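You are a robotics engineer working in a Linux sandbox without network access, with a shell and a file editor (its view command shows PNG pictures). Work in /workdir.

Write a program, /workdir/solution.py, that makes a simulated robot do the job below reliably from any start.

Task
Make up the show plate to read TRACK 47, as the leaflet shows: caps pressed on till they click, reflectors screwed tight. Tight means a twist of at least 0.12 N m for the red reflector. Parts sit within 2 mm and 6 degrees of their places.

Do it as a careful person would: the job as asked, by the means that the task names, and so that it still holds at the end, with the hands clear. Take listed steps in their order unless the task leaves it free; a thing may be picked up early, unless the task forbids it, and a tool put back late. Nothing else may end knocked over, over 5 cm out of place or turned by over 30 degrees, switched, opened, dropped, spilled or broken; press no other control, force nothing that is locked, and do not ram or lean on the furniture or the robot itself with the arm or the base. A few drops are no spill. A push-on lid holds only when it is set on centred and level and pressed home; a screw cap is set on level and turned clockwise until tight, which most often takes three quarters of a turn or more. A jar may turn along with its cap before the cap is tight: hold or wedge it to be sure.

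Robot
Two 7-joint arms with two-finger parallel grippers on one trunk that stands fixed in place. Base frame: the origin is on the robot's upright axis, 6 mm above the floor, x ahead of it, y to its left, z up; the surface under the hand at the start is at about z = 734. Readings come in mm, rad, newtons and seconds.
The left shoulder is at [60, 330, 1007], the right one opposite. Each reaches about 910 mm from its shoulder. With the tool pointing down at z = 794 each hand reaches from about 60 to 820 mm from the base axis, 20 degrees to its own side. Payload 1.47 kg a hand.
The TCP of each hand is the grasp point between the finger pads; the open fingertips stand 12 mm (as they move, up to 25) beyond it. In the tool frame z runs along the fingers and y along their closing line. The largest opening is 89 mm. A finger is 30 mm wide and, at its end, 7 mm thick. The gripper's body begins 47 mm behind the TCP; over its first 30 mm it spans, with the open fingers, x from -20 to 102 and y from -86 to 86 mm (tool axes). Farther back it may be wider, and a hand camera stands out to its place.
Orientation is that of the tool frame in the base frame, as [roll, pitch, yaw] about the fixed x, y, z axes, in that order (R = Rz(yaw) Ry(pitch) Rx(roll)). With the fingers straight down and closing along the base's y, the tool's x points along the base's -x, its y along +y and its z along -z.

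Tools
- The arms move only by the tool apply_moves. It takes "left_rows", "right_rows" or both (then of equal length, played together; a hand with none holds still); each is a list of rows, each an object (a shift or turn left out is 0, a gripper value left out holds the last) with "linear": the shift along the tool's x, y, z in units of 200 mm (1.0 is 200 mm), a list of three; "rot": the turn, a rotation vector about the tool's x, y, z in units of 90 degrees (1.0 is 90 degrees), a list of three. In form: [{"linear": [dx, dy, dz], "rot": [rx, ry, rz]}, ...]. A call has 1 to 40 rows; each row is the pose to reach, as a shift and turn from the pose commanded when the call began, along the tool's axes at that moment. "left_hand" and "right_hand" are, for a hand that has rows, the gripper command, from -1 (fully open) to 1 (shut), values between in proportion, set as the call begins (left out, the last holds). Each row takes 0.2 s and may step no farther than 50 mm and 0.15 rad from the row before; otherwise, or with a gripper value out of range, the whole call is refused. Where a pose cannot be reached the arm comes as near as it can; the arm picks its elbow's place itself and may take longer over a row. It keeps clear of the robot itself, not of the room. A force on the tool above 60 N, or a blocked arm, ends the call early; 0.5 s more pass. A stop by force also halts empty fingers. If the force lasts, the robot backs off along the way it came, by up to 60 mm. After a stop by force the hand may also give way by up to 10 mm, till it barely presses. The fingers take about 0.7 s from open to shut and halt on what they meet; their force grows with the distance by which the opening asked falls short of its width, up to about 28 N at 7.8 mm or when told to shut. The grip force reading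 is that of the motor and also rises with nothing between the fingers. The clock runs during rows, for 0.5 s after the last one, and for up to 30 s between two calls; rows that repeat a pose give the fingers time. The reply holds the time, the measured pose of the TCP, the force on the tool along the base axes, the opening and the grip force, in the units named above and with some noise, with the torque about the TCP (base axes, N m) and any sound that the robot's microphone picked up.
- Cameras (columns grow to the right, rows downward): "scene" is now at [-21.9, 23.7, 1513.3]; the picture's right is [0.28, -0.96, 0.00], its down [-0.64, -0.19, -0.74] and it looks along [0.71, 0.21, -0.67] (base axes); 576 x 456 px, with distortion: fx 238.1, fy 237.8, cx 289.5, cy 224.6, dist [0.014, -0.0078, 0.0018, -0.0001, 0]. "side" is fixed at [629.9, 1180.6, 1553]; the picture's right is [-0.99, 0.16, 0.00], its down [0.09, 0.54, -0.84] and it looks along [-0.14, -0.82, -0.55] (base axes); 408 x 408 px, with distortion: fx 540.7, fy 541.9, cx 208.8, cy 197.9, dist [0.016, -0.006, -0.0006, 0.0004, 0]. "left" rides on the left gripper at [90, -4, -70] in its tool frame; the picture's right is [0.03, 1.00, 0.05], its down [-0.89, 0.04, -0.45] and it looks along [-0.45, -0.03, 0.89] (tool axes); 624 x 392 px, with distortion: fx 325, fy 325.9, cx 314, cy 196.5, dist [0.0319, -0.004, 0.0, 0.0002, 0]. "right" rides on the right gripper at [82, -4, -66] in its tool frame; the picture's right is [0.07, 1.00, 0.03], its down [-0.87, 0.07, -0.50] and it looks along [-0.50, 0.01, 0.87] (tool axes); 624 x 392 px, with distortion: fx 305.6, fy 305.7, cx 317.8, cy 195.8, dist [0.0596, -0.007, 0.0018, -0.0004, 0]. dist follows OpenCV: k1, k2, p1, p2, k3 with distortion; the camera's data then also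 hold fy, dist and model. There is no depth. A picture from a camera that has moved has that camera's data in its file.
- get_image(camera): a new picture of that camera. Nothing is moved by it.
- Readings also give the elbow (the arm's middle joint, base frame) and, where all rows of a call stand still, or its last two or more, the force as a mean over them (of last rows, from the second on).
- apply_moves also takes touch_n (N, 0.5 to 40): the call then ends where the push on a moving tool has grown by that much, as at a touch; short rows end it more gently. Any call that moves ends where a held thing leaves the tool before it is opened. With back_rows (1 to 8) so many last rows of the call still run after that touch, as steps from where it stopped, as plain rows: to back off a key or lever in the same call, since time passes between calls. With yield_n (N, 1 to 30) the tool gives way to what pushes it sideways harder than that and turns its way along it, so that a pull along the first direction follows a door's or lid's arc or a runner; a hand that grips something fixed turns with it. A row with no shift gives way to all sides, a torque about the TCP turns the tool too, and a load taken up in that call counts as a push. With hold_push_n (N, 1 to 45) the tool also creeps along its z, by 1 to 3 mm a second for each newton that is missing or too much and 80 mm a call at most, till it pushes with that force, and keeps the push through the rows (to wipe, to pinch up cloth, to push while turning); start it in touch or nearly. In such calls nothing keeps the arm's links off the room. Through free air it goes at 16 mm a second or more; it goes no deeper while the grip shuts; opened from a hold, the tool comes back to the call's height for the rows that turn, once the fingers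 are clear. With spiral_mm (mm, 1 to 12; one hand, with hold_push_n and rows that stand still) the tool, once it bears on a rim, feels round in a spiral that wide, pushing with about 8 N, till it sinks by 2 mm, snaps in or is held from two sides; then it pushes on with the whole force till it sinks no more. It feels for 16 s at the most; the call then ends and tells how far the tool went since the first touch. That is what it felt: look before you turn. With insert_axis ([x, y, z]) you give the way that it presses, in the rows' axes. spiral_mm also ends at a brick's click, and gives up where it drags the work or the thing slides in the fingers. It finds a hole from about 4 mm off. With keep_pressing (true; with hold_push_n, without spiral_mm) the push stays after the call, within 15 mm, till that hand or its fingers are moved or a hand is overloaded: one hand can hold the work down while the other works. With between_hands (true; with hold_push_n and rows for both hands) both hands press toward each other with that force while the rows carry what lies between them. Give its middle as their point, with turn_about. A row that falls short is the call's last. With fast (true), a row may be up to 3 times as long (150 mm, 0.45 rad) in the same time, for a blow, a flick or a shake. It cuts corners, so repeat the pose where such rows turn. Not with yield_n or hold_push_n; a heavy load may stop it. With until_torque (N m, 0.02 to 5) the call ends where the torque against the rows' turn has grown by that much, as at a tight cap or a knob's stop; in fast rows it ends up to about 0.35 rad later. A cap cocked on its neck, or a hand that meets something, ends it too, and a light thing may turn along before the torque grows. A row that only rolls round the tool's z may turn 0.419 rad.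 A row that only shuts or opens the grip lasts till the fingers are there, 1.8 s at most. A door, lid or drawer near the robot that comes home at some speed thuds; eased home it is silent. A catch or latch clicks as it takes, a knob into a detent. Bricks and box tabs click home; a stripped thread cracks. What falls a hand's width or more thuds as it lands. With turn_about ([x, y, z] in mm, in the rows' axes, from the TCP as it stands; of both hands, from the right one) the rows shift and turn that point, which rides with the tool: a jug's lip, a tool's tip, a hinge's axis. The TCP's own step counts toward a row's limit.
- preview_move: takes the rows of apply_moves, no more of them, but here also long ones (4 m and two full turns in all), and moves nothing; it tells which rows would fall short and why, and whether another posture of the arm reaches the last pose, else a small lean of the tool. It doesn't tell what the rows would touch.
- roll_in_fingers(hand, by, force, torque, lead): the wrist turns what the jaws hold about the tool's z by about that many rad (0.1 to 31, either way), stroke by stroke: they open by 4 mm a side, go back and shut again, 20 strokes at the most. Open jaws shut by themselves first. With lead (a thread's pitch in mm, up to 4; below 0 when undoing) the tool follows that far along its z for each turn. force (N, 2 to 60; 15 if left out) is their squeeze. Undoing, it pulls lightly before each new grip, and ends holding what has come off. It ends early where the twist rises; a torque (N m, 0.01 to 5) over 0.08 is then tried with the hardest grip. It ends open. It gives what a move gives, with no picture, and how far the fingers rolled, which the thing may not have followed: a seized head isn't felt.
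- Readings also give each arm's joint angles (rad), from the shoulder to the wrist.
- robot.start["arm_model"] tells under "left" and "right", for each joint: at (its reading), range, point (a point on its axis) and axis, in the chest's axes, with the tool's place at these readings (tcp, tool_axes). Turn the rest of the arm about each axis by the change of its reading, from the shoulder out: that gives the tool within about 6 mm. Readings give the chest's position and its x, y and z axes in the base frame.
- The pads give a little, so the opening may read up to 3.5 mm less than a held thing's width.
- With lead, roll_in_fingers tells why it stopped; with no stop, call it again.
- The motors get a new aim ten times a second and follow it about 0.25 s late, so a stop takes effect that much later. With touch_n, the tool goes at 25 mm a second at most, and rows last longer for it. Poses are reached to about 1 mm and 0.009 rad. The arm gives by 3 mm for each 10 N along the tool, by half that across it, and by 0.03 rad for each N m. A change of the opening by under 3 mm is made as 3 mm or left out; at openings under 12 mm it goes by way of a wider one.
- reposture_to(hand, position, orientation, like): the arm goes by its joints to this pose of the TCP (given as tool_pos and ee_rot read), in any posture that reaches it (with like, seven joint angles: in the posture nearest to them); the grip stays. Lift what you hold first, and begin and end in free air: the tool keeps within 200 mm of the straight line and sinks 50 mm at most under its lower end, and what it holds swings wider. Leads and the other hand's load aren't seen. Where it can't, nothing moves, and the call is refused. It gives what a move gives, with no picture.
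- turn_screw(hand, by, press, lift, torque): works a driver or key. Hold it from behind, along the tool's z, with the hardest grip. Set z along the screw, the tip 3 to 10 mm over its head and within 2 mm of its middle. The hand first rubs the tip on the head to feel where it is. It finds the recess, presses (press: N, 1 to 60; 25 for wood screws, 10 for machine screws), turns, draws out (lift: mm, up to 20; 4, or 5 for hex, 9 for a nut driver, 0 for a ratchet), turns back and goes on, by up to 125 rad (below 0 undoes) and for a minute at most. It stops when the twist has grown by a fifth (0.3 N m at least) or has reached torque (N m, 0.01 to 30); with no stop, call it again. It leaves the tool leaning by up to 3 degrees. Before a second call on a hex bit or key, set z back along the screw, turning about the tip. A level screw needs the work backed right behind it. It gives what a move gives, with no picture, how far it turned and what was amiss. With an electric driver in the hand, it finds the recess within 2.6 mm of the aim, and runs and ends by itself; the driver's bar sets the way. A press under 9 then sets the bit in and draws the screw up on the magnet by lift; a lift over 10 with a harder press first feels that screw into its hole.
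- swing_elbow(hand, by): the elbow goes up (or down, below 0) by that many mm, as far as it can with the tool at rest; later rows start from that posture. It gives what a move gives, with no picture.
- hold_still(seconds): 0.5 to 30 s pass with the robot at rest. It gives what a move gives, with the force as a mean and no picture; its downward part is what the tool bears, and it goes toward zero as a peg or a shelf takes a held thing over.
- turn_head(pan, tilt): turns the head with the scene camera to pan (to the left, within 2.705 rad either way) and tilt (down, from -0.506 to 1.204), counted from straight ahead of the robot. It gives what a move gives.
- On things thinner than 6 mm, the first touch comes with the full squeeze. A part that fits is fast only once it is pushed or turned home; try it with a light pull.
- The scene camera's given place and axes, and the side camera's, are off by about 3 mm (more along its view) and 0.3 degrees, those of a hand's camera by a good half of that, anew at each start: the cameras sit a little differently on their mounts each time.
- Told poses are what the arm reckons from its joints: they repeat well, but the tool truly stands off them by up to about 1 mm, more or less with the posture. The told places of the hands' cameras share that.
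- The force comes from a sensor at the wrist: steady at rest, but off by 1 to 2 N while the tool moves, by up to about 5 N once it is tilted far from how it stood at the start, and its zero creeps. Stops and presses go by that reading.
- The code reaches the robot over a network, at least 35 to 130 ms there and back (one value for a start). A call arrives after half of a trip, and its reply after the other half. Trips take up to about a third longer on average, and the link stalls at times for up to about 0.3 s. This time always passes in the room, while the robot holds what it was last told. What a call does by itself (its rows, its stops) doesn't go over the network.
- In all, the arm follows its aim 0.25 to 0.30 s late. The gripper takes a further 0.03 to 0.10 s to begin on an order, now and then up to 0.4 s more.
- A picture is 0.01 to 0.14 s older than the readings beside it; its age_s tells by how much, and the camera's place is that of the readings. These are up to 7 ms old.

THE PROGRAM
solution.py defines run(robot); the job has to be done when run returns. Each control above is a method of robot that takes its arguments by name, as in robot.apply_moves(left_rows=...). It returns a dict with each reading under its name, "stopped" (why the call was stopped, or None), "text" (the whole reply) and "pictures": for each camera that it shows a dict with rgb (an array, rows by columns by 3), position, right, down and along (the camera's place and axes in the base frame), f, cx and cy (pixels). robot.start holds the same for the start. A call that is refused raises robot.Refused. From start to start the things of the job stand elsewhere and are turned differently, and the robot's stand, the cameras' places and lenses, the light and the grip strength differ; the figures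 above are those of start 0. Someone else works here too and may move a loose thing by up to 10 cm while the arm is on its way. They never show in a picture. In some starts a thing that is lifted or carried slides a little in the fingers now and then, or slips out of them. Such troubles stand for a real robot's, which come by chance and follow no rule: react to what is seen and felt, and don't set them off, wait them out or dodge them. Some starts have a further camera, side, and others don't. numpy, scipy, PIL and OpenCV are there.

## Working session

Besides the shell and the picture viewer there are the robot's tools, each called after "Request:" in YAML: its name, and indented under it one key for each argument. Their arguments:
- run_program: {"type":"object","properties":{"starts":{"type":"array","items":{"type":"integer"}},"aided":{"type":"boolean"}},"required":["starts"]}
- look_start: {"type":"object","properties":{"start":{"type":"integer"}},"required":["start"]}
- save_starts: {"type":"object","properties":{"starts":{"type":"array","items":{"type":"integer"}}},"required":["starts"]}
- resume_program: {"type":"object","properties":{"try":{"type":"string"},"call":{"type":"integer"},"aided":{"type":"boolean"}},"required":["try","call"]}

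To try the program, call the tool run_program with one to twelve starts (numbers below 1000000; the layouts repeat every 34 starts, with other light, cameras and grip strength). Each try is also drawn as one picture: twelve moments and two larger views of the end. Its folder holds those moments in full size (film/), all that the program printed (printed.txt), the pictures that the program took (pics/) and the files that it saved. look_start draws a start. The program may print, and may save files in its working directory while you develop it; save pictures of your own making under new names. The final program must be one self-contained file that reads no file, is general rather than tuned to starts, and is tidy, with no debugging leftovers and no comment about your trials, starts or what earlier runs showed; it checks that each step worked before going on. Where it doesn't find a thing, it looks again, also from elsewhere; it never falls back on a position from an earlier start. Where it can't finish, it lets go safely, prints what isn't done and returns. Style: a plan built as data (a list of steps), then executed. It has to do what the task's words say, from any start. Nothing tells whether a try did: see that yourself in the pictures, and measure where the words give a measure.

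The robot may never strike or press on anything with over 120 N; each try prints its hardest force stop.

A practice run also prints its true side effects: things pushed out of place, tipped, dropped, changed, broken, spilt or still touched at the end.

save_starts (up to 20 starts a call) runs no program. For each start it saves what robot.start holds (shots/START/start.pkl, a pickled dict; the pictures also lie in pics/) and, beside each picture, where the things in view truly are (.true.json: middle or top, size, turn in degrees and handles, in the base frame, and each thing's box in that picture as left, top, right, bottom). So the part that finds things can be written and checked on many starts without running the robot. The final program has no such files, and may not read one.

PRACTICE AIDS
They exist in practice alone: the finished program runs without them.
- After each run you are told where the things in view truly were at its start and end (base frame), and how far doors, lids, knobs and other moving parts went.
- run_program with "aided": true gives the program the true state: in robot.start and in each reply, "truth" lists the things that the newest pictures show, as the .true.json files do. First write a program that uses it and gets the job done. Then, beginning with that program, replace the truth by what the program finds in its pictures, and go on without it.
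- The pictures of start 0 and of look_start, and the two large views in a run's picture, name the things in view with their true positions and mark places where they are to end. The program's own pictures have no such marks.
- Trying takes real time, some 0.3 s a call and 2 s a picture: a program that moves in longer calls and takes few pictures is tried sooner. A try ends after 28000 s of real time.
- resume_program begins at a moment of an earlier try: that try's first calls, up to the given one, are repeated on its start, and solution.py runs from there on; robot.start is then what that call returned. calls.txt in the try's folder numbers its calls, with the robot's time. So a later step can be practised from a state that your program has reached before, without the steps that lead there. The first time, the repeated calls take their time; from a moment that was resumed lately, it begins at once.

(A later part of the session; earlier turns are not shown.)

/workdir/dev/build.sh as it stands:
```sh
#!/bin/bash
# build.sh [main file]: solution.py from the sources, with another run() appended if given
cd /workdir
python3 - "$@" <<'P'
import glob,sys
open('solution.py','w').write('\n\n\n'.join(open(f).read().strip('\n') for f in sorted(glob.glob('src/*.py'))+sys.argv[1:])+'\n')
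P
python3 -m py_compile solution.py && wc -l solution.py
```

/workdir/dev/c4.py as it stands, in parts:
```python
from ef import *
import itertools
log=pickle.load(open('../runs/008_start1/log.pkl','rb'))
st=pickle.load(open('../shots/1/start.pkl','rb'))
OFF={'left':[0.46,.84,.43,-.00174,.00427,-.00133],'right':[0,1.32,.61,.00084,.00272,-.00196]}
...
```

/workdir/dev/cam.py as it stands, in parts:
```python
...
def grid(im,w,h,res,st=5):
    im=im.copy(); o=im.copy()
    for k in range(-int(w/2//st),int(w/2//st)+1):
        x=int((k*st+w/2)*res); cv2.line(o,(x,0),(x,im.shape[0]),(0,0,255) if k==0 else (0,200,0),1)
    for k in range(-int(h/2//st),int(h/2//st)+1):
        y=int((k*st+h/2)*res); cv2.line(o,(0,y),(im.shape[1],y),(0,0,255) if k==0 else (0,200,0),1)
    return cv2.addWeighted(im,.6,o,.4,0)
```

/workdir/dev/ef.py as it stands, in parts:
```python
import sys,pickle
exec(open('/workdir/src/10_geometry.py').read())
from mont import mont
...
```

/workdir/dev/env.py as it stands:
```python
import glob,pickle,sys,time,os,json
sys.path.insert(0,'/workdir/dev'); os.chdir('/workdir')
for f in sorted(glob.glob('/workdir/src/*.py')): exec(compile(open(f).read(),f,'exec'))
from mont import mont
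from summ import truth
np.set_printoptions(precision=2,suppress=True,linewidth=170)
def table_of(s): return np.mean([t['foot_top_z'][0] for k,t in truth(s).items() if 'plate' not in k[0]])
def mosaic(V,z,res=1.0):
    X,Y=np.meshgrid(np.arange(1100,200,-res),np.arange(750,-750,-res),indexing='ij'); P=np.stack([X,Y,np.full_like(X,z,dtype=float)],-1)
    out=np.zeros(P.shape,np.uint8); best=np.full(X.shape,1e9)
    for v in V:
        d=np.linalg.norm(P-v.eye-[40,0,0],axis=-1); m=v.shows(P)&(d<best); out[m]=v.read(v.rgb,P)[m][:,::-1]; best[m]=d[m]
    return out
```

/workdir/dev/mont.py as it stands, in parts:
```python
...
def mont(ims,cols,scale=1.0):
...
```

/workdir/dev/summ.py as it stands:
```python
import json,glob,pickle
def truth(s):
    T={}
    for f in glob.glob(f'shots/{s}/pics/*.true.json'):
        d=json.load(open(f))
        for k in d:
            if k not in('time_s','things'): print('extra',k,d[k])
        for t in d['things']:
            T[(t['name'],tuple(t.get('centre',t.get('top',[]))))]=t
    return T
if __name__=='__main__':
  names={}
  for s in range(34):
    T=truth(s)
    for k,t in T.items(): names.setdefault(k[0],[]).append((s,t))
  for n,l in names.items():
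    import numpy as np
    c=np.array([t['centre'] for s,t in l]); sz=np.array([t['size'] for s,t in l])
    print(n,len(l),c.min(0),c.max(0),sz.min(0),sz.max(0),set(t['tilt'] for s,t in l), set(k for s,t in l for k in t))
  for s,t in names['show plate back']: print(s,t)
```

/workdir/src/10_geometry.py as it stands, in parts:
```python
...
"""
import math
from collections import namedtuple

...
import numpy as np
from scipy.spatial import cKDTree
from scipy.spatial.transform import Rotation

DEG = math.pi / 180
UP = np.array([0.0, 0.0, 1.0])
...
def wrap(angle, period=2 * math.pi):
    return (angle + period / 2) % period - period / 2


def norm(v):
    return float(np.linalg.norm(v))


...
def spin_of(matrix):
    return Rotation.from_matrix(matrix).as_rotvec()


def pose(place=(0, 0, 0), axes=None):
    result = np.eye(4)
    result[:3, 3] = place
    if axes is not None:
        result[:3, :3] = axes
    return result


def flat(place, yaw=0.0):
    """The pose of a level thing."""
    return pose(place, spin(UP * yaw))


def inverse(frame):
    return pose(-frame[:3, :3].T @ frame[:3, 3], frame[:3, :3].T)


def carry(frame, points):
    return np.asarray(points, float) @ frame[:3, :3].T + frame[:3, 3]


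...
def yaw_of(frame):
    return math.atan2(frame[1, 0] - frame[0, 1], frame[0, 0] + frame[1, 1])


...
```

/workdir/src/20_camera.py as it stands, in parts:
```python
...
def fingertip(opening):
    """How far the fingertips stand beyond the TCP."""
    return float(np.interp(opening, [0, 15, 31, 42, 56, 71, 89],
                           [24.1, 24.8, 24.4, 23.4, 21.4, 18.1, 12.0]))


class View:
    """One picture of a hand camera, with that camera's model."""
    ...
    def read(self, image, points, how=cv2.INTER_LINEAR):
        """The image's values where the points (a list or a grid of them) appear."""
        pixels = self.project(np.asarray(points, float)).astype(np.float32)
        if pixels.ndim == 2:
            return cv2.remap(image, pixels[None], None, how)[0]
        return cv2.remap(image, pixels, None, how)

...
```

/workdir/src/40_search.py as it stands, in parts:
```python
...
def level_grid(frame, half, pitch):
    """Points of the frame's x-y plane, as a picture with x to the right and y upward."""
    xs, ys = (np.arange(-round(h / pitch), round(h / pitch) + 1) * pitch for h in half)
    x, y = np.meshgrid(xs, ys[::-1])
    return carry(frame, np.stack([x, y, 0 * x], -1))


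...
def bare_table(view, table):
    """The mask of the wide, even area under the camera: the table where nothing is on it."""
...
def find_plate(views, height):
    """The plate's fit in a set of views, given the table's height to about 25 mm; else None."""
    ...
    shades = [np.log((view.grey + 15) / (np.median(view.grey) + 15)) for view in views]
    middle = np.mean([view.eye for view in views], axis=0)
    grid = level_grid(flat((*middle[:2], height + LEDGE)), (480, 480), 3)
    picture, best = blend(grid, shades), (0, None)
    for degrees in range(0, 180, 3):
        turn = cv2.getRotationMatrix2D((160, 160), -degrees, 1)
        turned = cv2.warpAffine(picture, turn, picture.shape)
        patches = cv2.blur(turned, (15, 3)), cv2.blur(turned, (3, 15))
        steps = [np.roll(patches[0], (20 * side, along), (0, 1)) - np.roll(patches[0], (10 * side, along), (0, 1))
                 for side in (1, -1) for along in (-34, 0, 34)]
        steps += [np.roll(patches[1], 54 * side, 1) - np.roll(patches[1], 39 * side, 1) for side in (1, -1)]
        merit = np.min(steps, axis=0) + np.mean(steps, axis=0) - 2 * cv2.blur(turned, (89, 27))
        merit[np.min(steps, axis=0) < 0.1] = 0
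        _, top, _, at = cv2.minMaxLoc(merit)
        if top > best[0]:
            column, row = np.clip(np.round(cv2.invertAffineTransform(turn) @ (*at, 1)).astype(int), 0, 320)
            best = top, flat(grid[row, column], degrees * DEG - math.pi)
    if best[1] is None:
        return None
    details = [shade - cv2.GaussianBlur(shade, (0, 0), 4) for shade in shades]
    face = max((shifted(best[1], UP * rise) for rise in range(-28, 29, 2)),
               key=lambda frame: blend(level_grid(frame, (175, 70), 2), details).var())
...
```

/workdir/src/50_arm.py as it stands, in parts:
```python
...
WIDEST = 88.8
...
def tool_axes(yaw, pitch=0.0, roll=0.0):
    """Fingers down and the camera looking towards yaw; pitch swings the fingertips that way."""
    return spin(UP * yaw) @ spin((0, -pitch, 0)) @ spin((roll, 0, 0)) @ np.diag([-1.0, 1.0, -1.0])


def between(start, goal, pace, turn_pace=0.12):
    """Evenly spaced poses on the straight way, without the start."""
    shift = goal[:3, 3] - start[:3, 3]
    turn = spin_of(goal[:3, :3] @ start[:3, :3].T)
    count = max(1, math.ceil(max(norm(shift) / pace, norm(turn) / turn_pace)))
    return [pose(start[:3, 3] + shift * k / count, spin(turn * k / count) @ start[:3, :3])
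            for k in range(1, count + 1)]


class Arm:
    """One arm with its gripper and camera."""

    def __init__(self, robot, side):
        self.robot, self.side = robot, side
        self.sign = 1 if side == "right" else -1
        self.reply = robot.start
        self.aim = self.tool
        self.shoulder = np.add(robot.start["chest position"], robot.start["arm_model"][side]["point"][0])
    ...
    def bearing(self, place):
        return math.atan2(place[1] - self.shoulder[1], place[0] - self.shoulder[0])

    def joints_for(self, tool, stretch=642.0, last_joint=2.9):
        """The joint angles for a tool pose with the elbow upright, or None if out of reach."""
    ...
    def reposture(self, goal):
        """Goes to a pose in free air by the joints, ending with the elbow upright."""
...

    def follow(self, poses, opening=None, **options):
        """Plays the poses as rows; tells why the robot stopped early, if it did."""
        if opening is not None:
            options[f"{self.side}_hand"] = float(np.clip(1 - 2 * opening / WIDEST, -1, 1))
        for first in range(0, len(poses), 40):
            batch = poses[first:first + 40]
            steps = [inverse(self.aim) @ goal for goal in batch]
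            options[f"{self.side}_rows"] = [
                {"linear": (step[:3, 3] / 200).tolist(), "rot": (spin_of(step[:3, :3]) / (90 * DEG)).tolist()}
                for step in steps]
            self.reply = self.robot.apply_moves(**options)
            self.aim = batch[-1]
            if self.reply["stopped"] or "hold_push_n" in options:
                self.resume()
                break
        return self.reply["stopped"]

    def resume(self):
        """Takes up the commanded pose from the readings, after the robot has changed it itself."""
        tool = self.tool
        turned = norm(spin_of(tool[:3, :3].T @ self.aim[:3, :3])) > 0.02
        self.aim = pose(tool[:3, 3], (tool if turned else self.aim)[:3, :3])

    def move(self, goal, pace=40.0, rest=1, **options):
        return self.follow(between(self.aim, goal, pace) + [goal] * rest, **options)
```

View /workdir/start0/pics/000_scene.png

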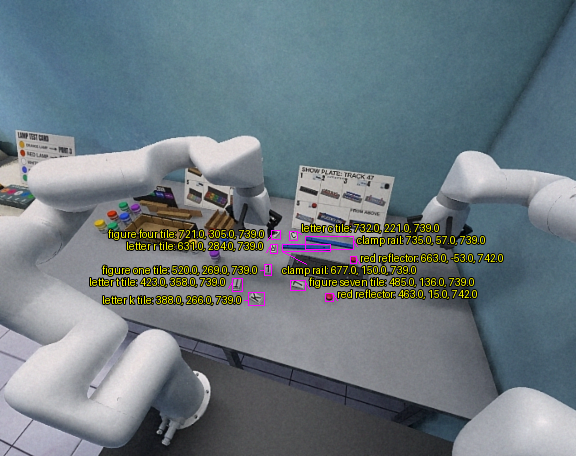

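```bash
cd /workdir && cat > dev/t3.py <<'E'
from env import *
ims=[]
for s in (1,4,17):
    V=[View(p,m,o,np.zeros(6)) for h,p,m,o in pickle.load(open(f'runs/009_start{s}/survey.pkl','rb'))]
    ims.append(mosaic(V,table_of(s)+5,1.5))
cv2.imwrite('dev/m1.png',np.vstack(ims))
E
cd dev && python3 t3.py; cat mont.py; python3 -c "
from env import *
for k,t in truth(1).items(): print(t)
" | cut -c1-330
```

```text
import sys,cv2,numpy as np
def mont(ims,cols,scale=1.0):
    ims=[cv2.resize(i,None,fx=scale,fy=scale,interpolation=cv2.INTER_CUBIC if scale>1 else cv2.INTER_AREA) for i in ims]
    h=max(i.shape[0] for i in ims); w=max(i.shape[1] for i in ims)
    rows=(len(ims)+cols-1)//cols
    out=np.zeros((rows*h,cols*w,3),np.uint8)
    for k,i in enumerate(ims):
        if i.ndim==2: i=cv2.cvtColor(i,cv2.COLOR_GRAY2BGR)
        out[k//cols*h:k//cols*h+i.shape[0],k%cols*w:k%cols*w+i.shape[1]]=i
    return out
if __name__=='__main__':
    out,cols,scale=sys.argv[1],int(sys.argv[2]),float(sys.argv[3])
    cv2.imwrite(out,mont([cv2.imread(f) for f in sys.argv[4:]],cols,scale))
{'name': 'letter t tile', 'centre': [427.0, 360.0, 736.0], 'size': [25.0, 49.0, 10.0], 'yaw': 143.0, 'tilt': 0, 'foot_top_z': [730.0, 741.0], 'box': [398, 86, 441, 126]}
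{'name': 'letter r tile', 'centre': [406.0, 266.0, 736.0], 'size': [25.0, 49.0, 10.0], 'yaw': 77.0, 'tilt': 0, 'foot_top_z': [730.0, 741.0], 'box': [331, 68, 362, 113]}
{'name': 'letter a tile', 'centre': [424.0, 105.0, 736.0], 'size': [25.0, 49.0, 10.0], 'yaw': -141.0, 'tilt': 0, 'foot_top_z': [730.0, 741.0], 'box': [193, 89, 236, 131]}
{'name': 'letter c tile', 'centre': [708.0, 352.0, 736.0], 'size': [25.0, 49.0, 10.0], 'yaw': -28.0, 'tilt': 0, 'foot_top_z': [730.0, 741.0], 'box': [373, 267, 407, 290]}
{'name': 'letter k tile', 'centre': [586.0, 399.0, 736.0], 'size': [25.0, 49.0, 10.0], 'yaw': 4.0, 'tilt': 0, 'foot_top_z': [730.0, 741.0], 'box': [413, 205, 449, 225]}
{'name': 'figure four tile', 'centre': [682.0, 185.0, 736.0], 'size': [25.0, 49.0, 10.0], 'yaw': -79.0, 'tilt': 0, 'foot_top_z': [730.0, 741.0], 'box': [277, 255, 299, 284]}
{'name': 'figure seven tile', 'centre': [738.0, 250.0, 736.0], 'size': [25.0, 49.0, 10.0], 'yaw': 150.0, 'tilt': 0, 'foot_top_z': [730.0, 741.0], 'box': [311, 283, 344, 306]}
{'name': 'clamp rail', 'centre': [665.0, 30.0, 736.0], 'size': [207.0, 18.0, 11.0], 'yaw': -83.0, 'tilt': 0, 'foot_top_z': [730.0, 741.0], 'box': [118, 251, 255, 284]}
{'name': 'clamp rail', 'centre': [763.0, 5.0, 736.0], 'size': [207.0, 18.0, 11.0], 'yaw': 92.0, 'tilt': 0, 'foot_top_z': [730.0, 741.0], 'box': [117, 302, 246, 322]}
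{'name': 'black push cap', 'centre': [553.0, -280.0, 737.0], 'size': [14.0, 14.0, 12.0], 'yaw': -169.0, 'tilt': 0, 'foot_top_z': [730.0, 743.0]}
{'name': 'black push cap', 'centre': [815.0, -238.0, 737.0], 'size': [14.0, 14.0, 12.0], 'yaw': -152.0, 'tilt': 0, 'foot_top_z': [730.0, 743.0], 'box': [36, 338, 50, 348]}
{'name': 'black push cap', 'centre': [698.0, -105.0, 737.0], 'size': [14.0, 14.0, 12.0], 'yaw': 129.0, 'tilt': 0, 'foot_top_z': [730.0, 743.0], 'box': [98, 281, 111, 293]}
{'name': 'black push cap', 'centre': [462.0, -211.0, 737.0], 'size': [14.0, 14.0, 12.0], 'yaw': 52.0, 'tilt': 0, 'foot_top_z': [730.0, 743.0]}
{'name': 'red reflector', 'centre': [683.0, -345.0, 739.0], 'size': [24.0, 24.0, 17.0], 'yaw': 37.0, 'tilt': 0, 'foot_top_z': [730.0, 748.0]}
{'name': 'red reflector', 'centre': [580.0, -225.0, 739.0], 'size': [24.0, 24.0, 17.0], 'yaw': 152.0, 'tilt': 0, 'foot_top_z': [730.0, 748.0], 'box': [-29, 222, -2, 240]}
{'name': 'show plate back', 'centre': [585.0, 10.0, 746.0], 'size': [274.0, 86.0, 25.0], 'yaw': -90.0, 'tilt': 0, 'foot_top_z': [733.0, 759.0], 'box': [52, 194, 262, 256]}
```

View /workdir/dev/m1.png

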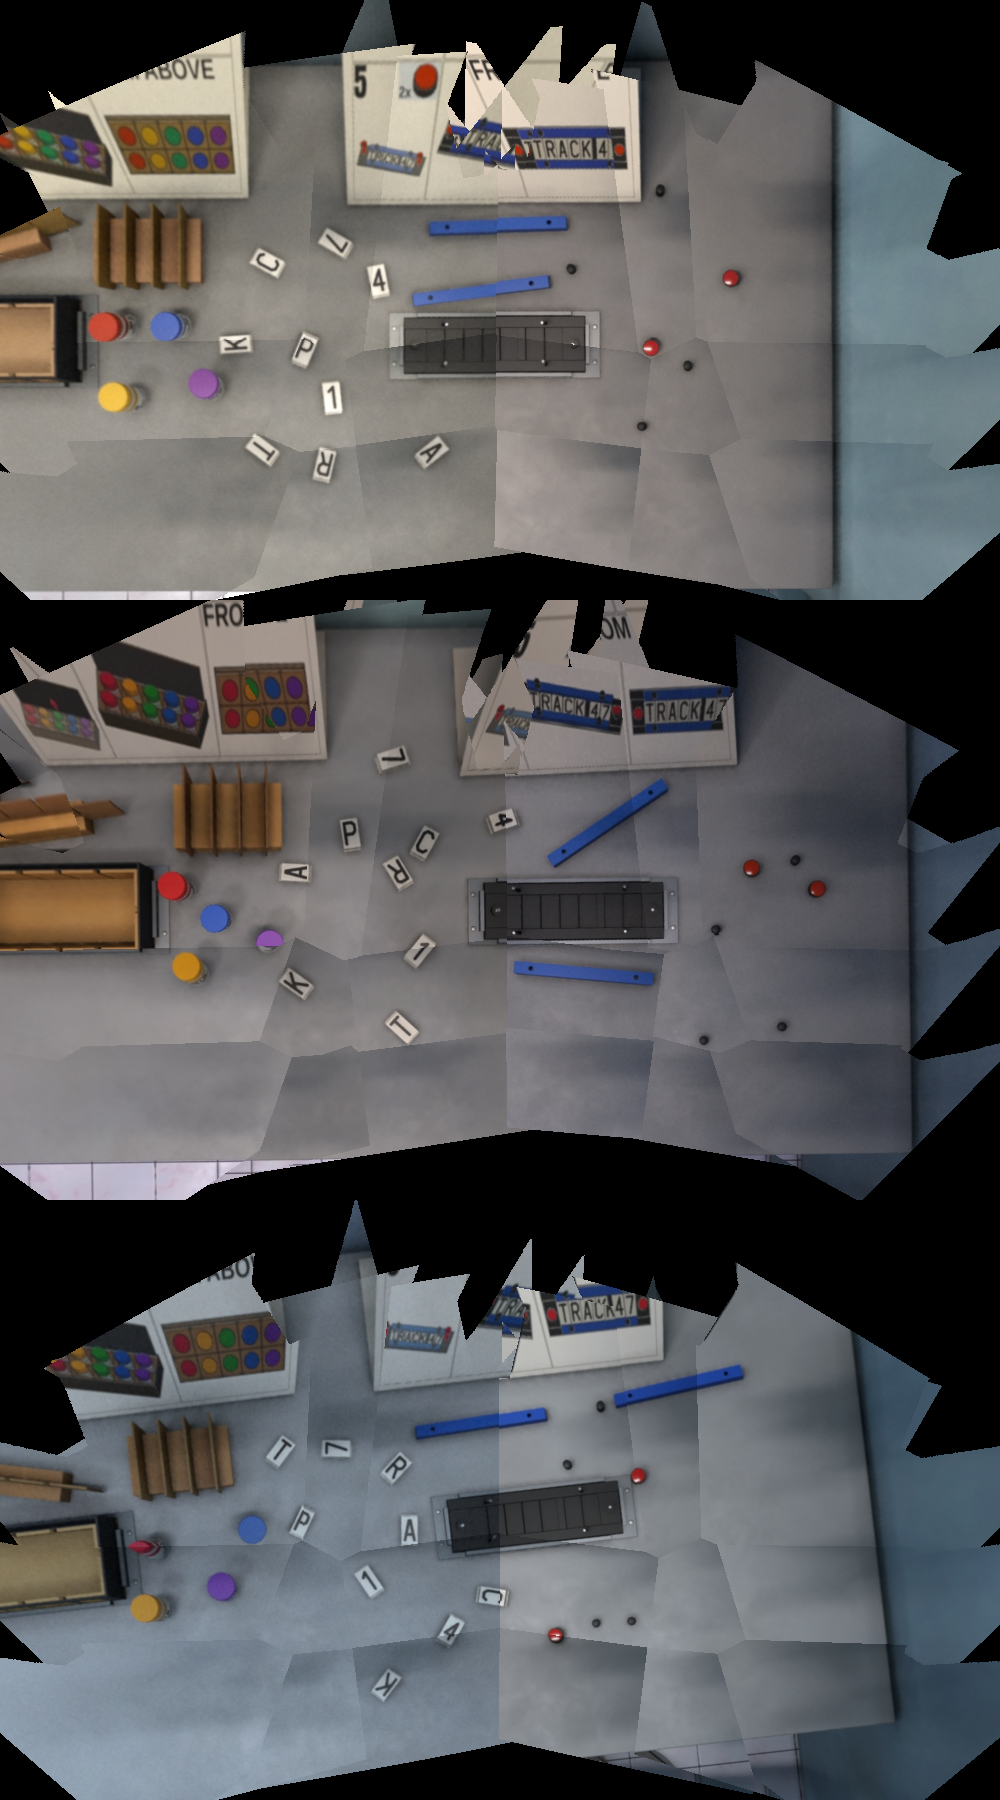

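```bash
cd /workdir/dev && cat > t4.py <<'E'
from env import *
import env
of=env.fit
def pf(*a,**k):
    r=of(*a,**k); print('  fit',a[2][:3,3],round(yaw_of(a[2])/DEG,1),'->',r.pose[:3,3],round(yaw_of(r.pose)/DEG,1),round(r.scale,3),round(r.share,3),r.count); return r
env.fit=pf
for f in sorted(glob.glob('runs/009_*/survey.pkl')):
    s=int(f.split('start')[1].split('/')[0])
    V=[View(p,m,o,np.zeros(6)) for h,p,m,o in pickle.load(open(f,'rb'))]
    print(s,table_of(s),[(t['centre'],t['yaw']) for k,t in truth(s).items() if 'plate' in k[0]])
    P=find_plate(V,742)
E
python3 t4.py
```

```text
0 734.0 []
  fit [577.87  37.61 738.  ] -90.0 -> [584.87  37.92 737.09] -88.8 1.016 0.518 4586
  fit [584.87  37.92 737.09] -88.8 -> [585.02  37.9  737.06] -88.7 1.017 0.522 4596
  fit [584.87  37.92 737.09] 91.2 -> [584.74  38.18 737.68] 91.3 1.016 0.448 4569
1 730.0 [([585.0, 10.0, 746.0], -90.0)]
  fit [574.09  19.43 730.  ] -87.0 -> [579.95  14.67 727.53] -85.9 0.962 0.128 4036
  fit [579.95  14.67 727.53] -85.9 -> [579.9   14.54 727.28] -85.9 0.962 0.127 4039
  fit [579.95  14.67 727.53] 94.1 -> [579.97  14.92 726.99] 94.1 0.963 0.147 4043
10 745.0 []
  fit [ 614.97 -102.53  742.  ] -87.0 -> [ 619.15 -104.94  744.53] -88.3 0.99 0.529 3777
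  fit [ 619.15 -104.94  744.53] -88.3 -> [ 619.29 -104.54  743.88] -88.2 0.993 0.556 3720
  fit [ 619.15 -104.94  744.53] 91.7 -> [ 619.23 -105.08  744.18] 91.8 0.989 0.479 3736
17 733.0 []
  fit [617.37 -51.83 730.  ] -84.0 -> [625.66 -52.55 732.76] -83.7 0.945 0.608 3361
  fit [625.66 -52.55 732.76] -83.7 -> [625.66 -52.55 732.77] -83.7 0.945 0.607 3360
  fit [625.66 -52.55 732.76] 96.3 -> [625.68 -52.46 732.55] 96.3 0.945 0.501 3373
24 731.0 []
  fit [ 556.33 -115.26  732.  ] -90.0 -> [ 565.48 -110.16  733.9 ] -92.0 0.987 0.622 4171
  fit [ 565.48 -110.16  733.9 ] -92.0 -> [ 565.47 -110.16  733.91] -92.0 0.987 0.622 4171
  fit [ 565.48 -110.16  733.9 ] 88.0 -> [ 565.52 -110.12  733.61] 88.0 0.987 0.541 4173
28 736.0 [([610.0, -177.0, 752.0], -85.0)]
  fit [ 601.74 -182.93  738.  ] -87.0 -> [ 609.79 -177.39  739.59] -85.6 0.997 0.524 3934
  fit [ 609.79 -177.39  739.59] -85.6 -> [ 609.83 -177.35  739.49] -85.6 0.997 0.521 3934
  fit [ 609.79 -177.39  739.59] 94.4 -> [ 609.83 -177.36  739.48] 94.4 0.997 0.472 3944
33 747.0 []
  fit [630.61 -81.83 744.  ] -96.0 -> [632.84 -80.39 747.06] -96.3 1.008 0.71 3489
  fit [632.84 -80.39 747.06] -96.3 -> [632.84 -80.39 747.06] -96.3 1.008 0.707 3489
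  fit [632.84 -80.39 747.06] 83.7 -> [632.87 -80.36 746.98] 83.7 1.007 0.606 3484
4 741.0 []
  fit [ 628.75 -108.19  740.  ] -90.0 -> [ 632.66 -109.16  743.08] -89.5 0.991 0.535 4026
  fit [ 632.66 -109.16  743.08] -89.5 -> [ 632.59 -109.15  743.06] -89.5 0.991 0.535 4026
  fit [ 632.66 -109.16  743.08] 90.5 -> [ 632.59 -109.07  742.98] 90.5 0.991 0.464 4030
6 746.0 [([653.0, 26.0, 762.0], -89.0)]
  fit [649.    15.51 748.  ] -90.0 -> [649.91  24.18 749.29] -89.0 1.004 0.721 4034
  fit [649.91  24.18 749.29] -89.0 -> [649.91  24.18 749.29] -89.0 1.004 0.724 4034
  fit [649.91  24.18 749.29] 91.0 -> [649.89  24.24 749.32] 91.0 1.004 0.626 4007
8 748.0 []
  fit [573.32   7.21 746.  ] -90.0 -> [571.58   6.71 753.63] -91.0 0.96 0.43 2985
  fit [571.58   6.71 753.63] -91.0 -> [571.55   6.72 753.63] -91.0 0.96 0.43 2985
  fit [571.58   6.71 753.63] 89.0 -> [571.72   6.52 753.18] 89.0 0.959 0.391 2993
```

```bash
cd /workdir && ls runs/008_start1 runs/008_start1/film | head -40; python3 -c "
import cv2,glob,sys
sys.path.insert(0,'dev')
from mont import mont
f=sorted(glob.glob('runs/008_start1/film/*'))
ims=[cv2.imread(x) for x in f]
print([i.shape for i in ims])
cv2.imwrite('dev/m1.png',mont(ims[1:7],3,1.0))
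"
```

```text
runs/008_start1:
calls.txt
film
film.png
log.pkl
pics
printed.txt
solution.py

runs/008_start1/film:
00_0s.png
01_23s.png
02_42s.png
03_67s.png
04_85s.png
05_105s.png
06_128s.png
07_159s.png
08_190s.png
09_241s.png
10_288s.png
11_324s.png
[(400, 640, 3), (400, 640, 3), (400, 640, 3), (400, 640, 3), (400, 640, 3), (400, 640, 3), (400, 640, 3), (400, 640, 3), (400, 640, 3), (400, 640, 3), (400, 640, 3), (400, 640, 3)]
```

View /workdir/dev/m1.png

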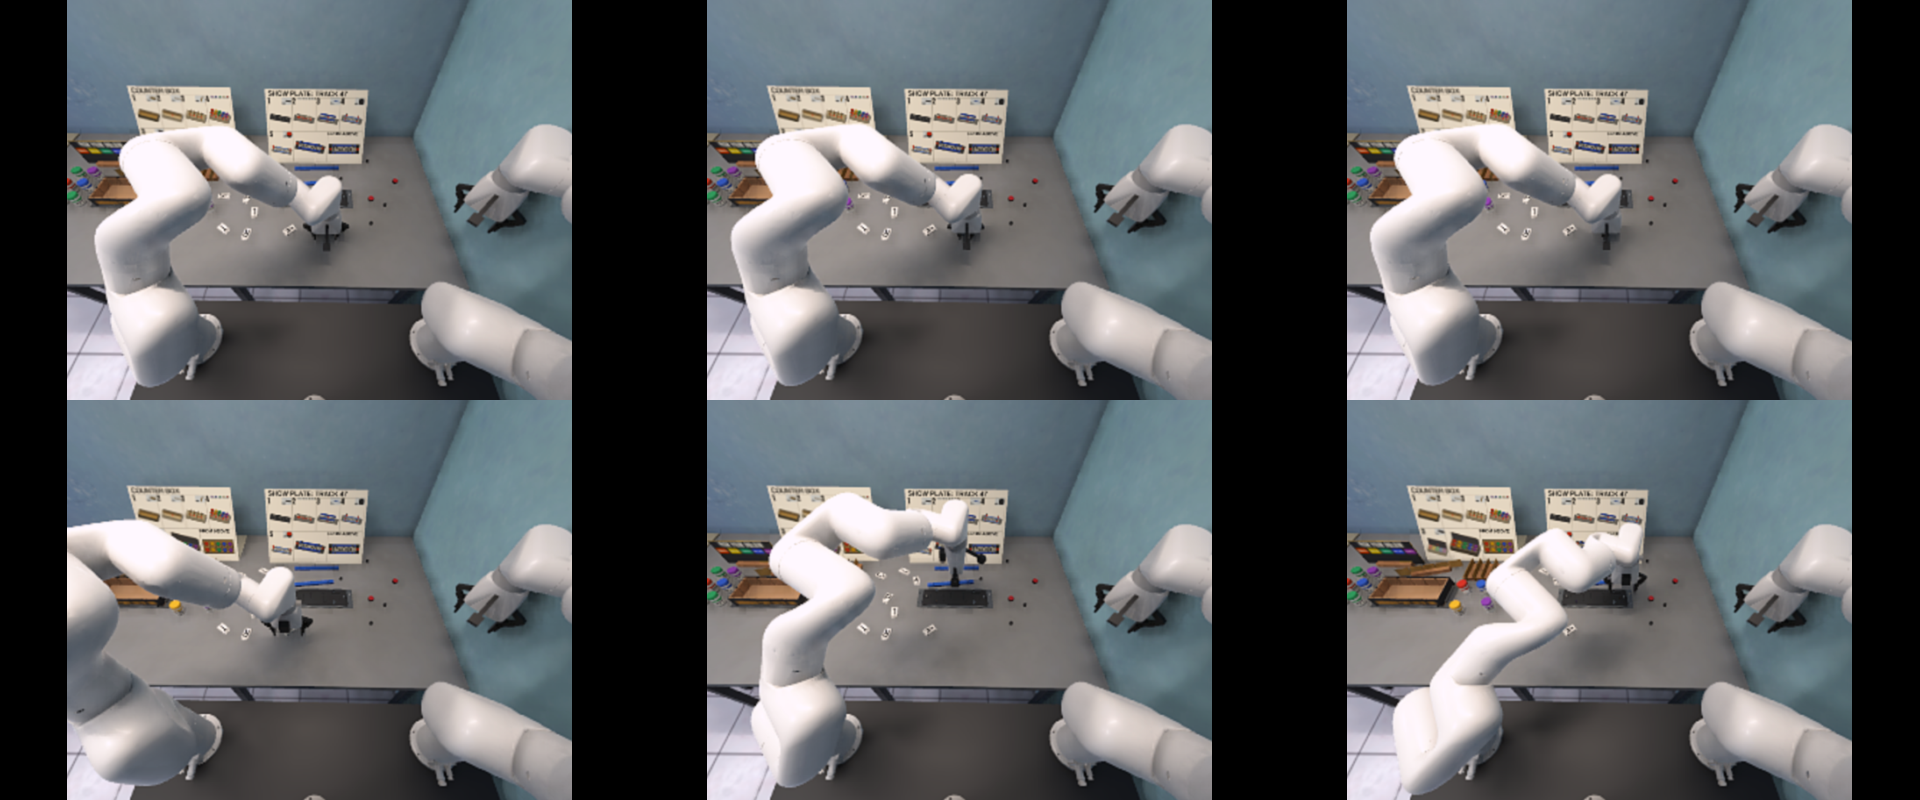

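```bash
cd /workdir && python3 - <<'E'
import re
s=open('src/10_geometry.py').read()
s=s.replace("from scipy.spatial import cKDTree\n","").replace("import math\n","import itertools\nimport math\n")
open('src/10_geometry.py','w').write(s)
s=open('src/40_search.py').read()
a=s.index("        steps = [np.roll(patches[0]"); b=s.index("        _, top, _, at = cv2.minMaxLoc(merit)")
s=s[:a]+'''        steps = [np.roll(patches[0], (outer * side, along), (0, 1)) - np.roll(patches[0], (11 * side, along), (0, 1))
                 for side in (1, -1) for along in (-34, 0, 34) for outer in (16, 19)]
        steps += [np.roll(patches[1], outer * side, 1) - np.roll(patches[1], 41 * side, 1)
                  for side in (1, -1) for outer in (48, 53)]
        merit = np.mean(steps, axis=0) - 0.5 * np.std(steps, axis=0)
'''+s[b:]
open('src/40_search.py','w').write(s)
E
cd dev && python3 t4.py | awk 'NR%4==1 || NR%4==2' && python3 t2.py 'runs/009_*/survey.pkl' | cut -c1-400
```

```text
0 734.0 []
  fit [580.87  37.61 738.  ] -90.0 -> [584.88  37.92 737.09] -88.8 1.016 0.518 4587
1 730.0 [([585.0, 10.0, 746.0], -90.0)]
  fit [577.09   7.43 730.  ] -90.0 -> [583.14   8.76 730.83] -89.5 0.998 0.67 4020
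10 745.0 []
  fit [ 617.97 -108.53  742.  ] -87.0 -> [ 619.16 -104.93  744.51] -88.3 0.99 0.531 3777
17 733.0 []
  fit [620.37 -54.83 730.  ] -84.0 -> [625.66 -52.55 732.76] -83.7 0.945 0.608 3361
24 731.0 []
  fit [ 559.33 -112.26  732.  ] -93.0 -> [ 565.48 -110.16  733.9 ] -92.0 0.987 0.621 4171
28 736.0 [([610.0, -177.0, 752.0], -85.0)]
  fit [ 607.74 -182.93  738.  ] -87.0 -> [ 609.79 -177.39  739.57] -85.6 0.997 0.521 3934
33 747.0 []
  fit [633.61 -78.83 744.  ] -96.0 -> [632.84 -80.39 747.06] -96.3 1.008 0.709 3489
4 741.0 []
  fit [ 631.75 -114.19  740.  ] -90.0 -> [ 632.67 -109.16  743.08] -89.5 0.991 0.532 4026
6 746.0 [([653.0, 26.0, 762.0], -89.0)]
  fit [652.    21.51 748.  ] -90.0 -> [649.91  24.18 749.29] -89.0 1.004 0.723 4034
8 748.0 []
  fit [576.32   7.21 746.  ] -90.0 -> [571.59   6.72 753.64] -91.0 0.96 0.429 2984
0 [585.02  37.9  737.06] 734.0 -88.7 210.2 210.0 0.52 1.1 3.5
   MISS ('black push cap', (866.0, -251.0, 740.0)) 9 cap 2
   n [6, 9, 4, 5, 5, 6, 6, 5, 2, 5, 6, 2, 5, 7, 8] extra [('reflector', 653, -55, 1, 0.63), ('cap', 641, 717, 1, 0.47), ('cap', 856, -250, 2, 0.38), ('cap', 782, 511, 1, 0.38), ('rail', 676, 155, 1, 0.37), ('cap', 769, 628, 1, 0.37), ('cap', 671, -173, 1, 0.33), ('cap', 662, -258, 1, 0.32), ('tile 1', 783, 381, 1, 0.24), ('tile 1', 686, 682, 1, 0.24)]
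1 [583.14   8.75 730.83] 730.0 -89.5 206.4 207.0 0.67 0.9 3.4
   n [6, 5, 4, 6, 8, 6, 6, 4, 2, 8, 5, 5, 5, 6, 8] extra [('cap', 674, 473, 1, 0.47), ('cap', 822, 377, 2, 0.43), ('cap', 739, 678, 1, 0.31), ('cap', 649, 610, 1, 0.29)]
10 [ 619.34 -104.45  743.74] 745.0 -88.2 205.5 207.0 0.57 0.9 3.7
   n [5, 5, 4, 6, 5, 3, 5, 3, 5, 6, 6, 7, 6, 5, 8, 7] extra [('cap', 697, 470, 1, 0.68), ('reflector', 882, 421, 1, 0.51), ('reflector', 920, 427, 1, 0.48), ('cap', 703, 349, 1, 0.45)]
17 [625.66 -52.55 732.77] 733.0 -83.7 195.5 196.0 0.61 0.9 3.6
   MISS ('black push cap', (795.0, -149.0, 739.0)) 5 cap 3
   n [6, 6, 6, 4, 2, 4, 6, 3, 1, 4, 5, 4, 6, 4, 6] extra [('reflector', 842, 464, 1, 0.64), ('cap', 790, -150, 3, 0.59), ('cap', 669, 456, 1, 0.57), ('cap', 853, 662, 1, 0.47), ('cap', 667, 606, 1, 0.46), ('cap', 905, -1, 1, 0.42), ('cap', 656, 495, 1, 0.41), ('cap', 518, 652, 1, 0.4), ('cap', 845, 595, 1, 0.39)]
24 [ 565.47 -110.16  733.91] 731.0 -92.0 204.1 206.0 0.62 0.9 4.1
   MISS ('letter t tile', (851.0, 68.0, 736.0)) 7 tile T 2
   MISS ('letter r tile', (710.0, 27.0, 736.0)) 6 tile R 6
   MISS ('letter c tile', (650.0, 70.0, 736.0)) 5 tile C 10
   MISS ('letter k tile', (760.0, 127.0, 736.0)) 7 tile K 8
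   MISS ('figure four tile', (479.0, 185.0, 736.0)) 6 tile 4 7
   MISS ('figure seven tile', (619.0, 309.0, 736.0)) 6 tile 7 8
   MISS ('figure one tile', (503.0, 120.0, 736.0)) 6 tile 1 6
   n [6, 5, 6, 6, 8, 5, 9, 6, 5] extra [('tile 4', 475, 180, 7, 0.97), ('tile C', 645, 67, 10, 0.93), ('tile 7', 615, 303, 8, 0.92), ('tile K', 754, 124, 8, 0.87), ('tile R', 704, 24, 6, 0.85), ('tile T', 844, 65, 2, 0.75), ('reflector', 892, 399, 1, 0.53), ('cap', 657, 547, 1, 0.5), ('cap', 487, -293, 1, 0.47), ('cap', 841, 26, 1, 0.47), ('cap', 839, 35, 1, 0.45), ('reflector', 860, 395, 1, 0.45)
28 [ 609.83 -177.35  739.48] 736.0 -85.6 206.2 207.0 0.52 0.9 3.7
   n [3, 5, 7, 6, 4, 4, 8, 4, 5, 3, 2, 1, 1, 7, 6] extra [('reflector', 872, 356, 1, 0.64), ('cap', 669, 324, 1, 0.52), ('cap', 667, 292, 1, 0.52), ('cap', 662, 394, 1, 0.5), ('cap', 501, 506, 1, 0.45), ('cap', 573, -31, 1, 0.45), ('cap', 562, 147, 1, 0.44), ('cap', 665, 358, 1, 0.44), ('reflector', 841, 368, 1, 0.44), ('cap', 495, 569, 1, 0.43), ('cap', 722, -8, 1, 0.42), ('cap', 688, 498, 1, 0.4
33 [632.84 -80.4  747.06] 747.0 -96.3 208.4 210.0 0.71 0.9 3.2
   n [5, 3, 6, 6, 3, 6, 5, 3, 2, 8, 7, 6, 3, 8, 8] extra [('cap', 761, 434, 1, 0.52)]
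4 [ 632.59 -109.15  743.07] 741.0 -89.5 204.9 206.0 0.53 0.9 3.5
   n [5, 7, 6, 5, 6, 4, 3, 4, 3, 7, 4, 5, 5, 5, 5, 8] extra [('cap', 914, -326, 1, 0.52), ('cap', 591, 591, 1, 0.48), ('cap', 728, 479, 1, 0.41)]
6 [649.91  24.18 749.29] 746.0 -89.0 207.6 209.0 0.72 0.9 3.1
   MISS ('clamp rail', (763.0, 93.0, 752.0)) 5 rail 2
   n [8, 5, 5, 6, 3, 7, 8, 2, 6, 9, 6, 7, 6, 6] extra [('rail', 758, 91, 2, 0.82), ('cap', 620, -55, 1, 0.48), ('cap', 936, 483, 1, 0.45), ('cap', 734, 564, 1, 0.4)]
8 [571.56   6.72 753.63] 748.0 -91.0 198.5 201.0 0.43 0.8 3.6
   MISS ('letter t tile', (569.0, 216.0, 753.0)) 5 tile T 8
   MISS ('letter a tile', (706.0, 294.0, 753.0)) 5 tile A 6
   MISS ('letter c tile', (668.0, 377.0, 753.0)) 6 tile C 6
   MISS ('figure four tile', (544.0, 424.0, 753.0)) 6 tile 4 7
   MISS ('figure seven tile', (812.0, 302.0, 753.0)) 8 tile 7 3
   MISS ('clamp rail', (716.0, -2.0, 753.0)) 6 rail 4
   MISS ('black push cap', (447.0, -20.0, 754.0)) 62 cap 2
   MISS ('black push cap', (465.0, -251.0, 754.0)) 5 cap 4
   MISS ('red reflector', (565.0, -336.0, 756.0)) 5 reflector 6
   MISS ('figure one tile', (523.0, 319.0, 753.0)) 6 tile 1 6
   n [5, 5, 3, 2, 5, 5] extra [('tile C', 665, 371, 6, 1.13), ('tile T', 566, 211, 8, 1.06), ('reflector', 567, -331, 6, 1.06), ('tile 4', 542, 418, 7, 1.05), ('tile A', 702, 289, 6, 1.02), ('tile 7', 806, 296, 3, 0.94), ('reflector', 560, -331, 1, 0.89), ('rail', 710, -3, 4, 0.79), ('cap', 463, -245, 4, 0.69), ('cap', 659, 670, 1, 0.52), ('cap', 531, -195, 1, 0.52), ('cap', 645, -295, 1, 0.48)]
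```

```bash
cd /workdir && python3 - <<'E'
s=open('src/50_arm.py').read()
a=s.index("def between("); b=s.index("class Arm:")
s=s[:a]+'''def angles_of(tool):
    """The yaw, pitch and roll that give the tool's axes."""
    return Rotation.from_matrix(tool[:3, :3] @ tool_axes(0)).as_euler("ZYX") * (1, -1, 1)


def backed(tool, by):
    return tool @ pose((0, 0, -by))


def between(start, goal, pace, long_way=False):
    """Evenly spaced tool poses on the straight way, without the start."""
    shift, angles = goal[:3, 3] - start[:3, 3], angles_of(start)
    turn = wrap(angles_of(goal) - angles)
    if long_way:
        turn[0] -= math.copysign(2 * math.pi, turn[0])
    count = max(1, math.ceil(max(norm(shift) / pace, norm(turn) / 0.11)))
    return [pose(start[:3, 3] + shift * k / count, tool_axes(*angles + turn * k / count))
            for k in range(1, count + 1)]


'''+s[b:]
a=s.index("    def follow(")
s=s[:a]+'''    def follow(self, poses, opening=None, **options):
        """Plays the poses as rows; tells whether the tool got to the last one."""
        if opening is not None:
            options[f"{self.side}_hand"] = float(np.clip(1 - 2 * opening / WIDEST, -1, 1))
        for first in range(0, len(poses), 40):
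            batch = poses[first:first + 40]
            steps = [inverse(self.aim) @ goal for goal in batch]
            options[f"{self.side}_rows"] = [
                {"linear": (step[:3, 3] / 200).tolist(), "rot": (spin_of(step[:3, :3]) / (90 * DEG)).tolist()}
                for step in steps]
            self.reply = self.robot.apply_moves(**options)
            self.aim = batch[-1]
            miss = inverse(self.aim) @ self.tool
            if self.reply["stopped"] or norm(miss[:3, 3]) > 3 or norm(spin_of(miss[:3, :3])) > 0.04:
                self.resume()
                return False
        return True

    def resume(self):
        """Takes up the commanded pose from the readings, after the robot has changed it itself."""
        tool = self.tool
        turned = norm(spin_of(tool[:3, :3].T @ self.aim[:3, :3])) > 0.02
        self.aim = pose(tool[:3, 3], (tool if turned else self.aim)[:3, :3])

    def move(self, goal, pace=30.0, rest=1, **options):
        return self.follow(between(self.aim, goal, pace) + [goal] * rest, **options)

    def feel(self, goal, force=2.0):
        """Creeps towards the goal; tells whether it met something."""
        return not self.move(goal, 1.0, touch_n=force)

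    def set_fingers(self, opening):
        self.follow([self.aim] * 3, opening)
'''
open('src/50_arm.py','w').write(s)
E
cat > src/55_terrain.py <<'E'
# ---------------------------------------------------------------- room for the hand

LEVELS = np.array([0, 4, 11, 19, 36, 50, 70, 90, 120, 160, 220])
CELL = 3.0


def slab(x_low, x_high, y_low, y_high, z, pitch):
    """Discs (x, y, z, radius) that cover a rectangle and its mirror image in y."""
    xs, ys = (np.linspace(a, b, math.ceil((b - a) / pitch) + 1) for a, b in ((x_low, x_high), (y_low, y_high)))
    return np.unique([(x, side * y, z, pitch / 2) for x in xs for y in ys for side in (1, -1)], axis=0)


def hand_outline(opening):
    """Sections through the fingers, their linkage, the camera and the wrist, in the tool's frame."""
    half, tip = opening / 2, fingertip(opening)
    return np.vstack([slab(-15, 15, half, half + 7, tip, 4), slab(-15, 15, half, half + 14, tip - 14, 6),
                      slab(-16, 16, half, half + 28, -12, 10), slab(-22, 22, 0, half + 42, -40, 14),
                      slab(20, 110, 0, 26, -47, 14), slab(20, 110, 0, 26, -90, 14)]
                     + [slab(-45, 45, 0, 60, z, 30) for z in (-90, -150, -210, -270)])


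class Terrain:
    """How high things may stand on the table: they end below every line of sight to bare table."""

    def __init__(self, views, table, shoulders):
        self.table = table
        self.grid = level_grid(flat((560, 0, table)), (540, 810), CELL)
        self.heights = np.full(self.grid.shape[:2], 999, np.float32)
        for view in views:
            self.carve(view)
        bare = cv2.findNonZero(np.uint8(self.heights == 0))[:, 0]
        near_side = np.zeros(self.heights.shape, np.uint8)
        cv2.fillConvexPoly(near_side, cv2.convexHull(np.vstack([bare, self.cells(shoulders)])), 1)
        cv2.fillConvexPoly(near_side, cv2.convexHull(bare), 0)
        self.heights[near_side > 0] = 0
        self.furnish([])

    def cells(self, points):
        index = np.round((np.asarray(points)[..., :2] - self.grid[0, 0, :2]) / (CELL, -CELL))
        return np.int32(np.clip(index, 0, np.array(self.heights.shape[::-1]) - 1))

    def carve(self, view):
        bare = bare_table(view, self.table)
        for level in LEVELS[(LEVELS == 0) | (LEVELS > 15)]:
            free = view.read(bare, self.grid + UP * level, cv2.INTER_NEAREST) > 0
            self.heights[free & (self.heights > level)] = level

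    def footprint(self, box):
        corners = carry(box.frame, list(itertools.product(*zip(box.low, box.high))))
        mask = np.zeros(self.heights.shape, np.uint8)
        cv2.fillConvexPoly(mask, cv2.convexHull(self.cells(corners)), 1)
        return mask > 0, corners[:, 2].max() - self.table

    def level(self, box):
        """Takes a known thing's trace out of the map."""
        self.heights[self.footprint(box)[0]] = 0

    def furnish(self, boxes):
        """Sets the known things that are in the way, besides all that is unknown."""
        heights = self.heights.copy()
        for mask, top in map(self.footprint, boxes):
            heights[mask] = np.maximum(heights[mask], top)
        self.room = np.array([cv2.distanceTransform(np.uint8(heights <= level + 0.5), cv2.DIST_L2, 5) * CELL
                              for level in LEVELS])

    def clearance(self, tools, outline):
        """The least level distance from the outline, at any of the tool poses, to what is as high."""
        points = np.array([carry(tool, outline[:, :3]) for tool in tools])
        level = np.searchsorted(LEVELS[1:], points[..., 2] - self.table - outline[:, 3] + 2)
        cells = self.cells(points)
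        room = self.room[level, cells[..., 1], cells[..., 0]] - outline[:, 3]
        return float(np.where(points[..., 2] - self.table < 2 * outline[:, 3] - 7, -99, room).min())
E
cat > dev/main_survey.py <<'E'
import pickle
def run(robot):
    arms=[Arm(robot,s) for s in ('left','right')]
    park={a.side:pose((270,-a.sign*300,1010),tool_axes(-a.sign*0.7)) for a in arms}
    for a in arms: a.reposture(park[a.side])
    log=[]
    def shot(a,name):
        pic=robot.get_image(camera=a.side)['pictures'][a.side]
        log.append((a.side,pic,a.mount,a.opening,name))
        return View(pic,a.mount,a.opening,a.camera_offset)
    V=[]
    for a in arms:
        for x,y,yaw in ((330,300,0),(330,90,0),(470,70,90),(680,70,90),(690,300,90),(690,300,0),(470,300,90)):
            p=(x,-a.sign*y,1010)
            if not a.move(pose(p,tool_axes(-a.sign*yaw*DEG,-0.3 if y<200 or yaw==0 and x<400 else -0.1)),40): print('short',p)
            V.append(shot(a,'survey'))
        a.move(park[a.side])
    P=find_plate(V,742)
    for a in arms:
        place=P.pose[:3,3]; b=a.bearing(place)
        for turn,h in ((0,170),(-2.2,150),(-1.1,65),(0.3,80),(1.2,150),(2.3,65),(0,170)):
            axes=tool_axes(b+turn)
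            for pull in range(0,200,15):
                t=pose(place+UP*h-axes[:,0]*(a.mount[0,3]-0.3*(h+70))-pull*np.array([math.cos(b),math.sin(b),0]),axes)
                if a.joints_for(t,630) is not None: break
            if not a.move(t,40): print('short',turn,h)
            shot(a,'plate')
        a.move(park[a.side])
    pickle.dump(log,open('survey.pkl','wb'))
E
dev/build.sh dev/main_survey.py
```

```text
753 solution.py
```

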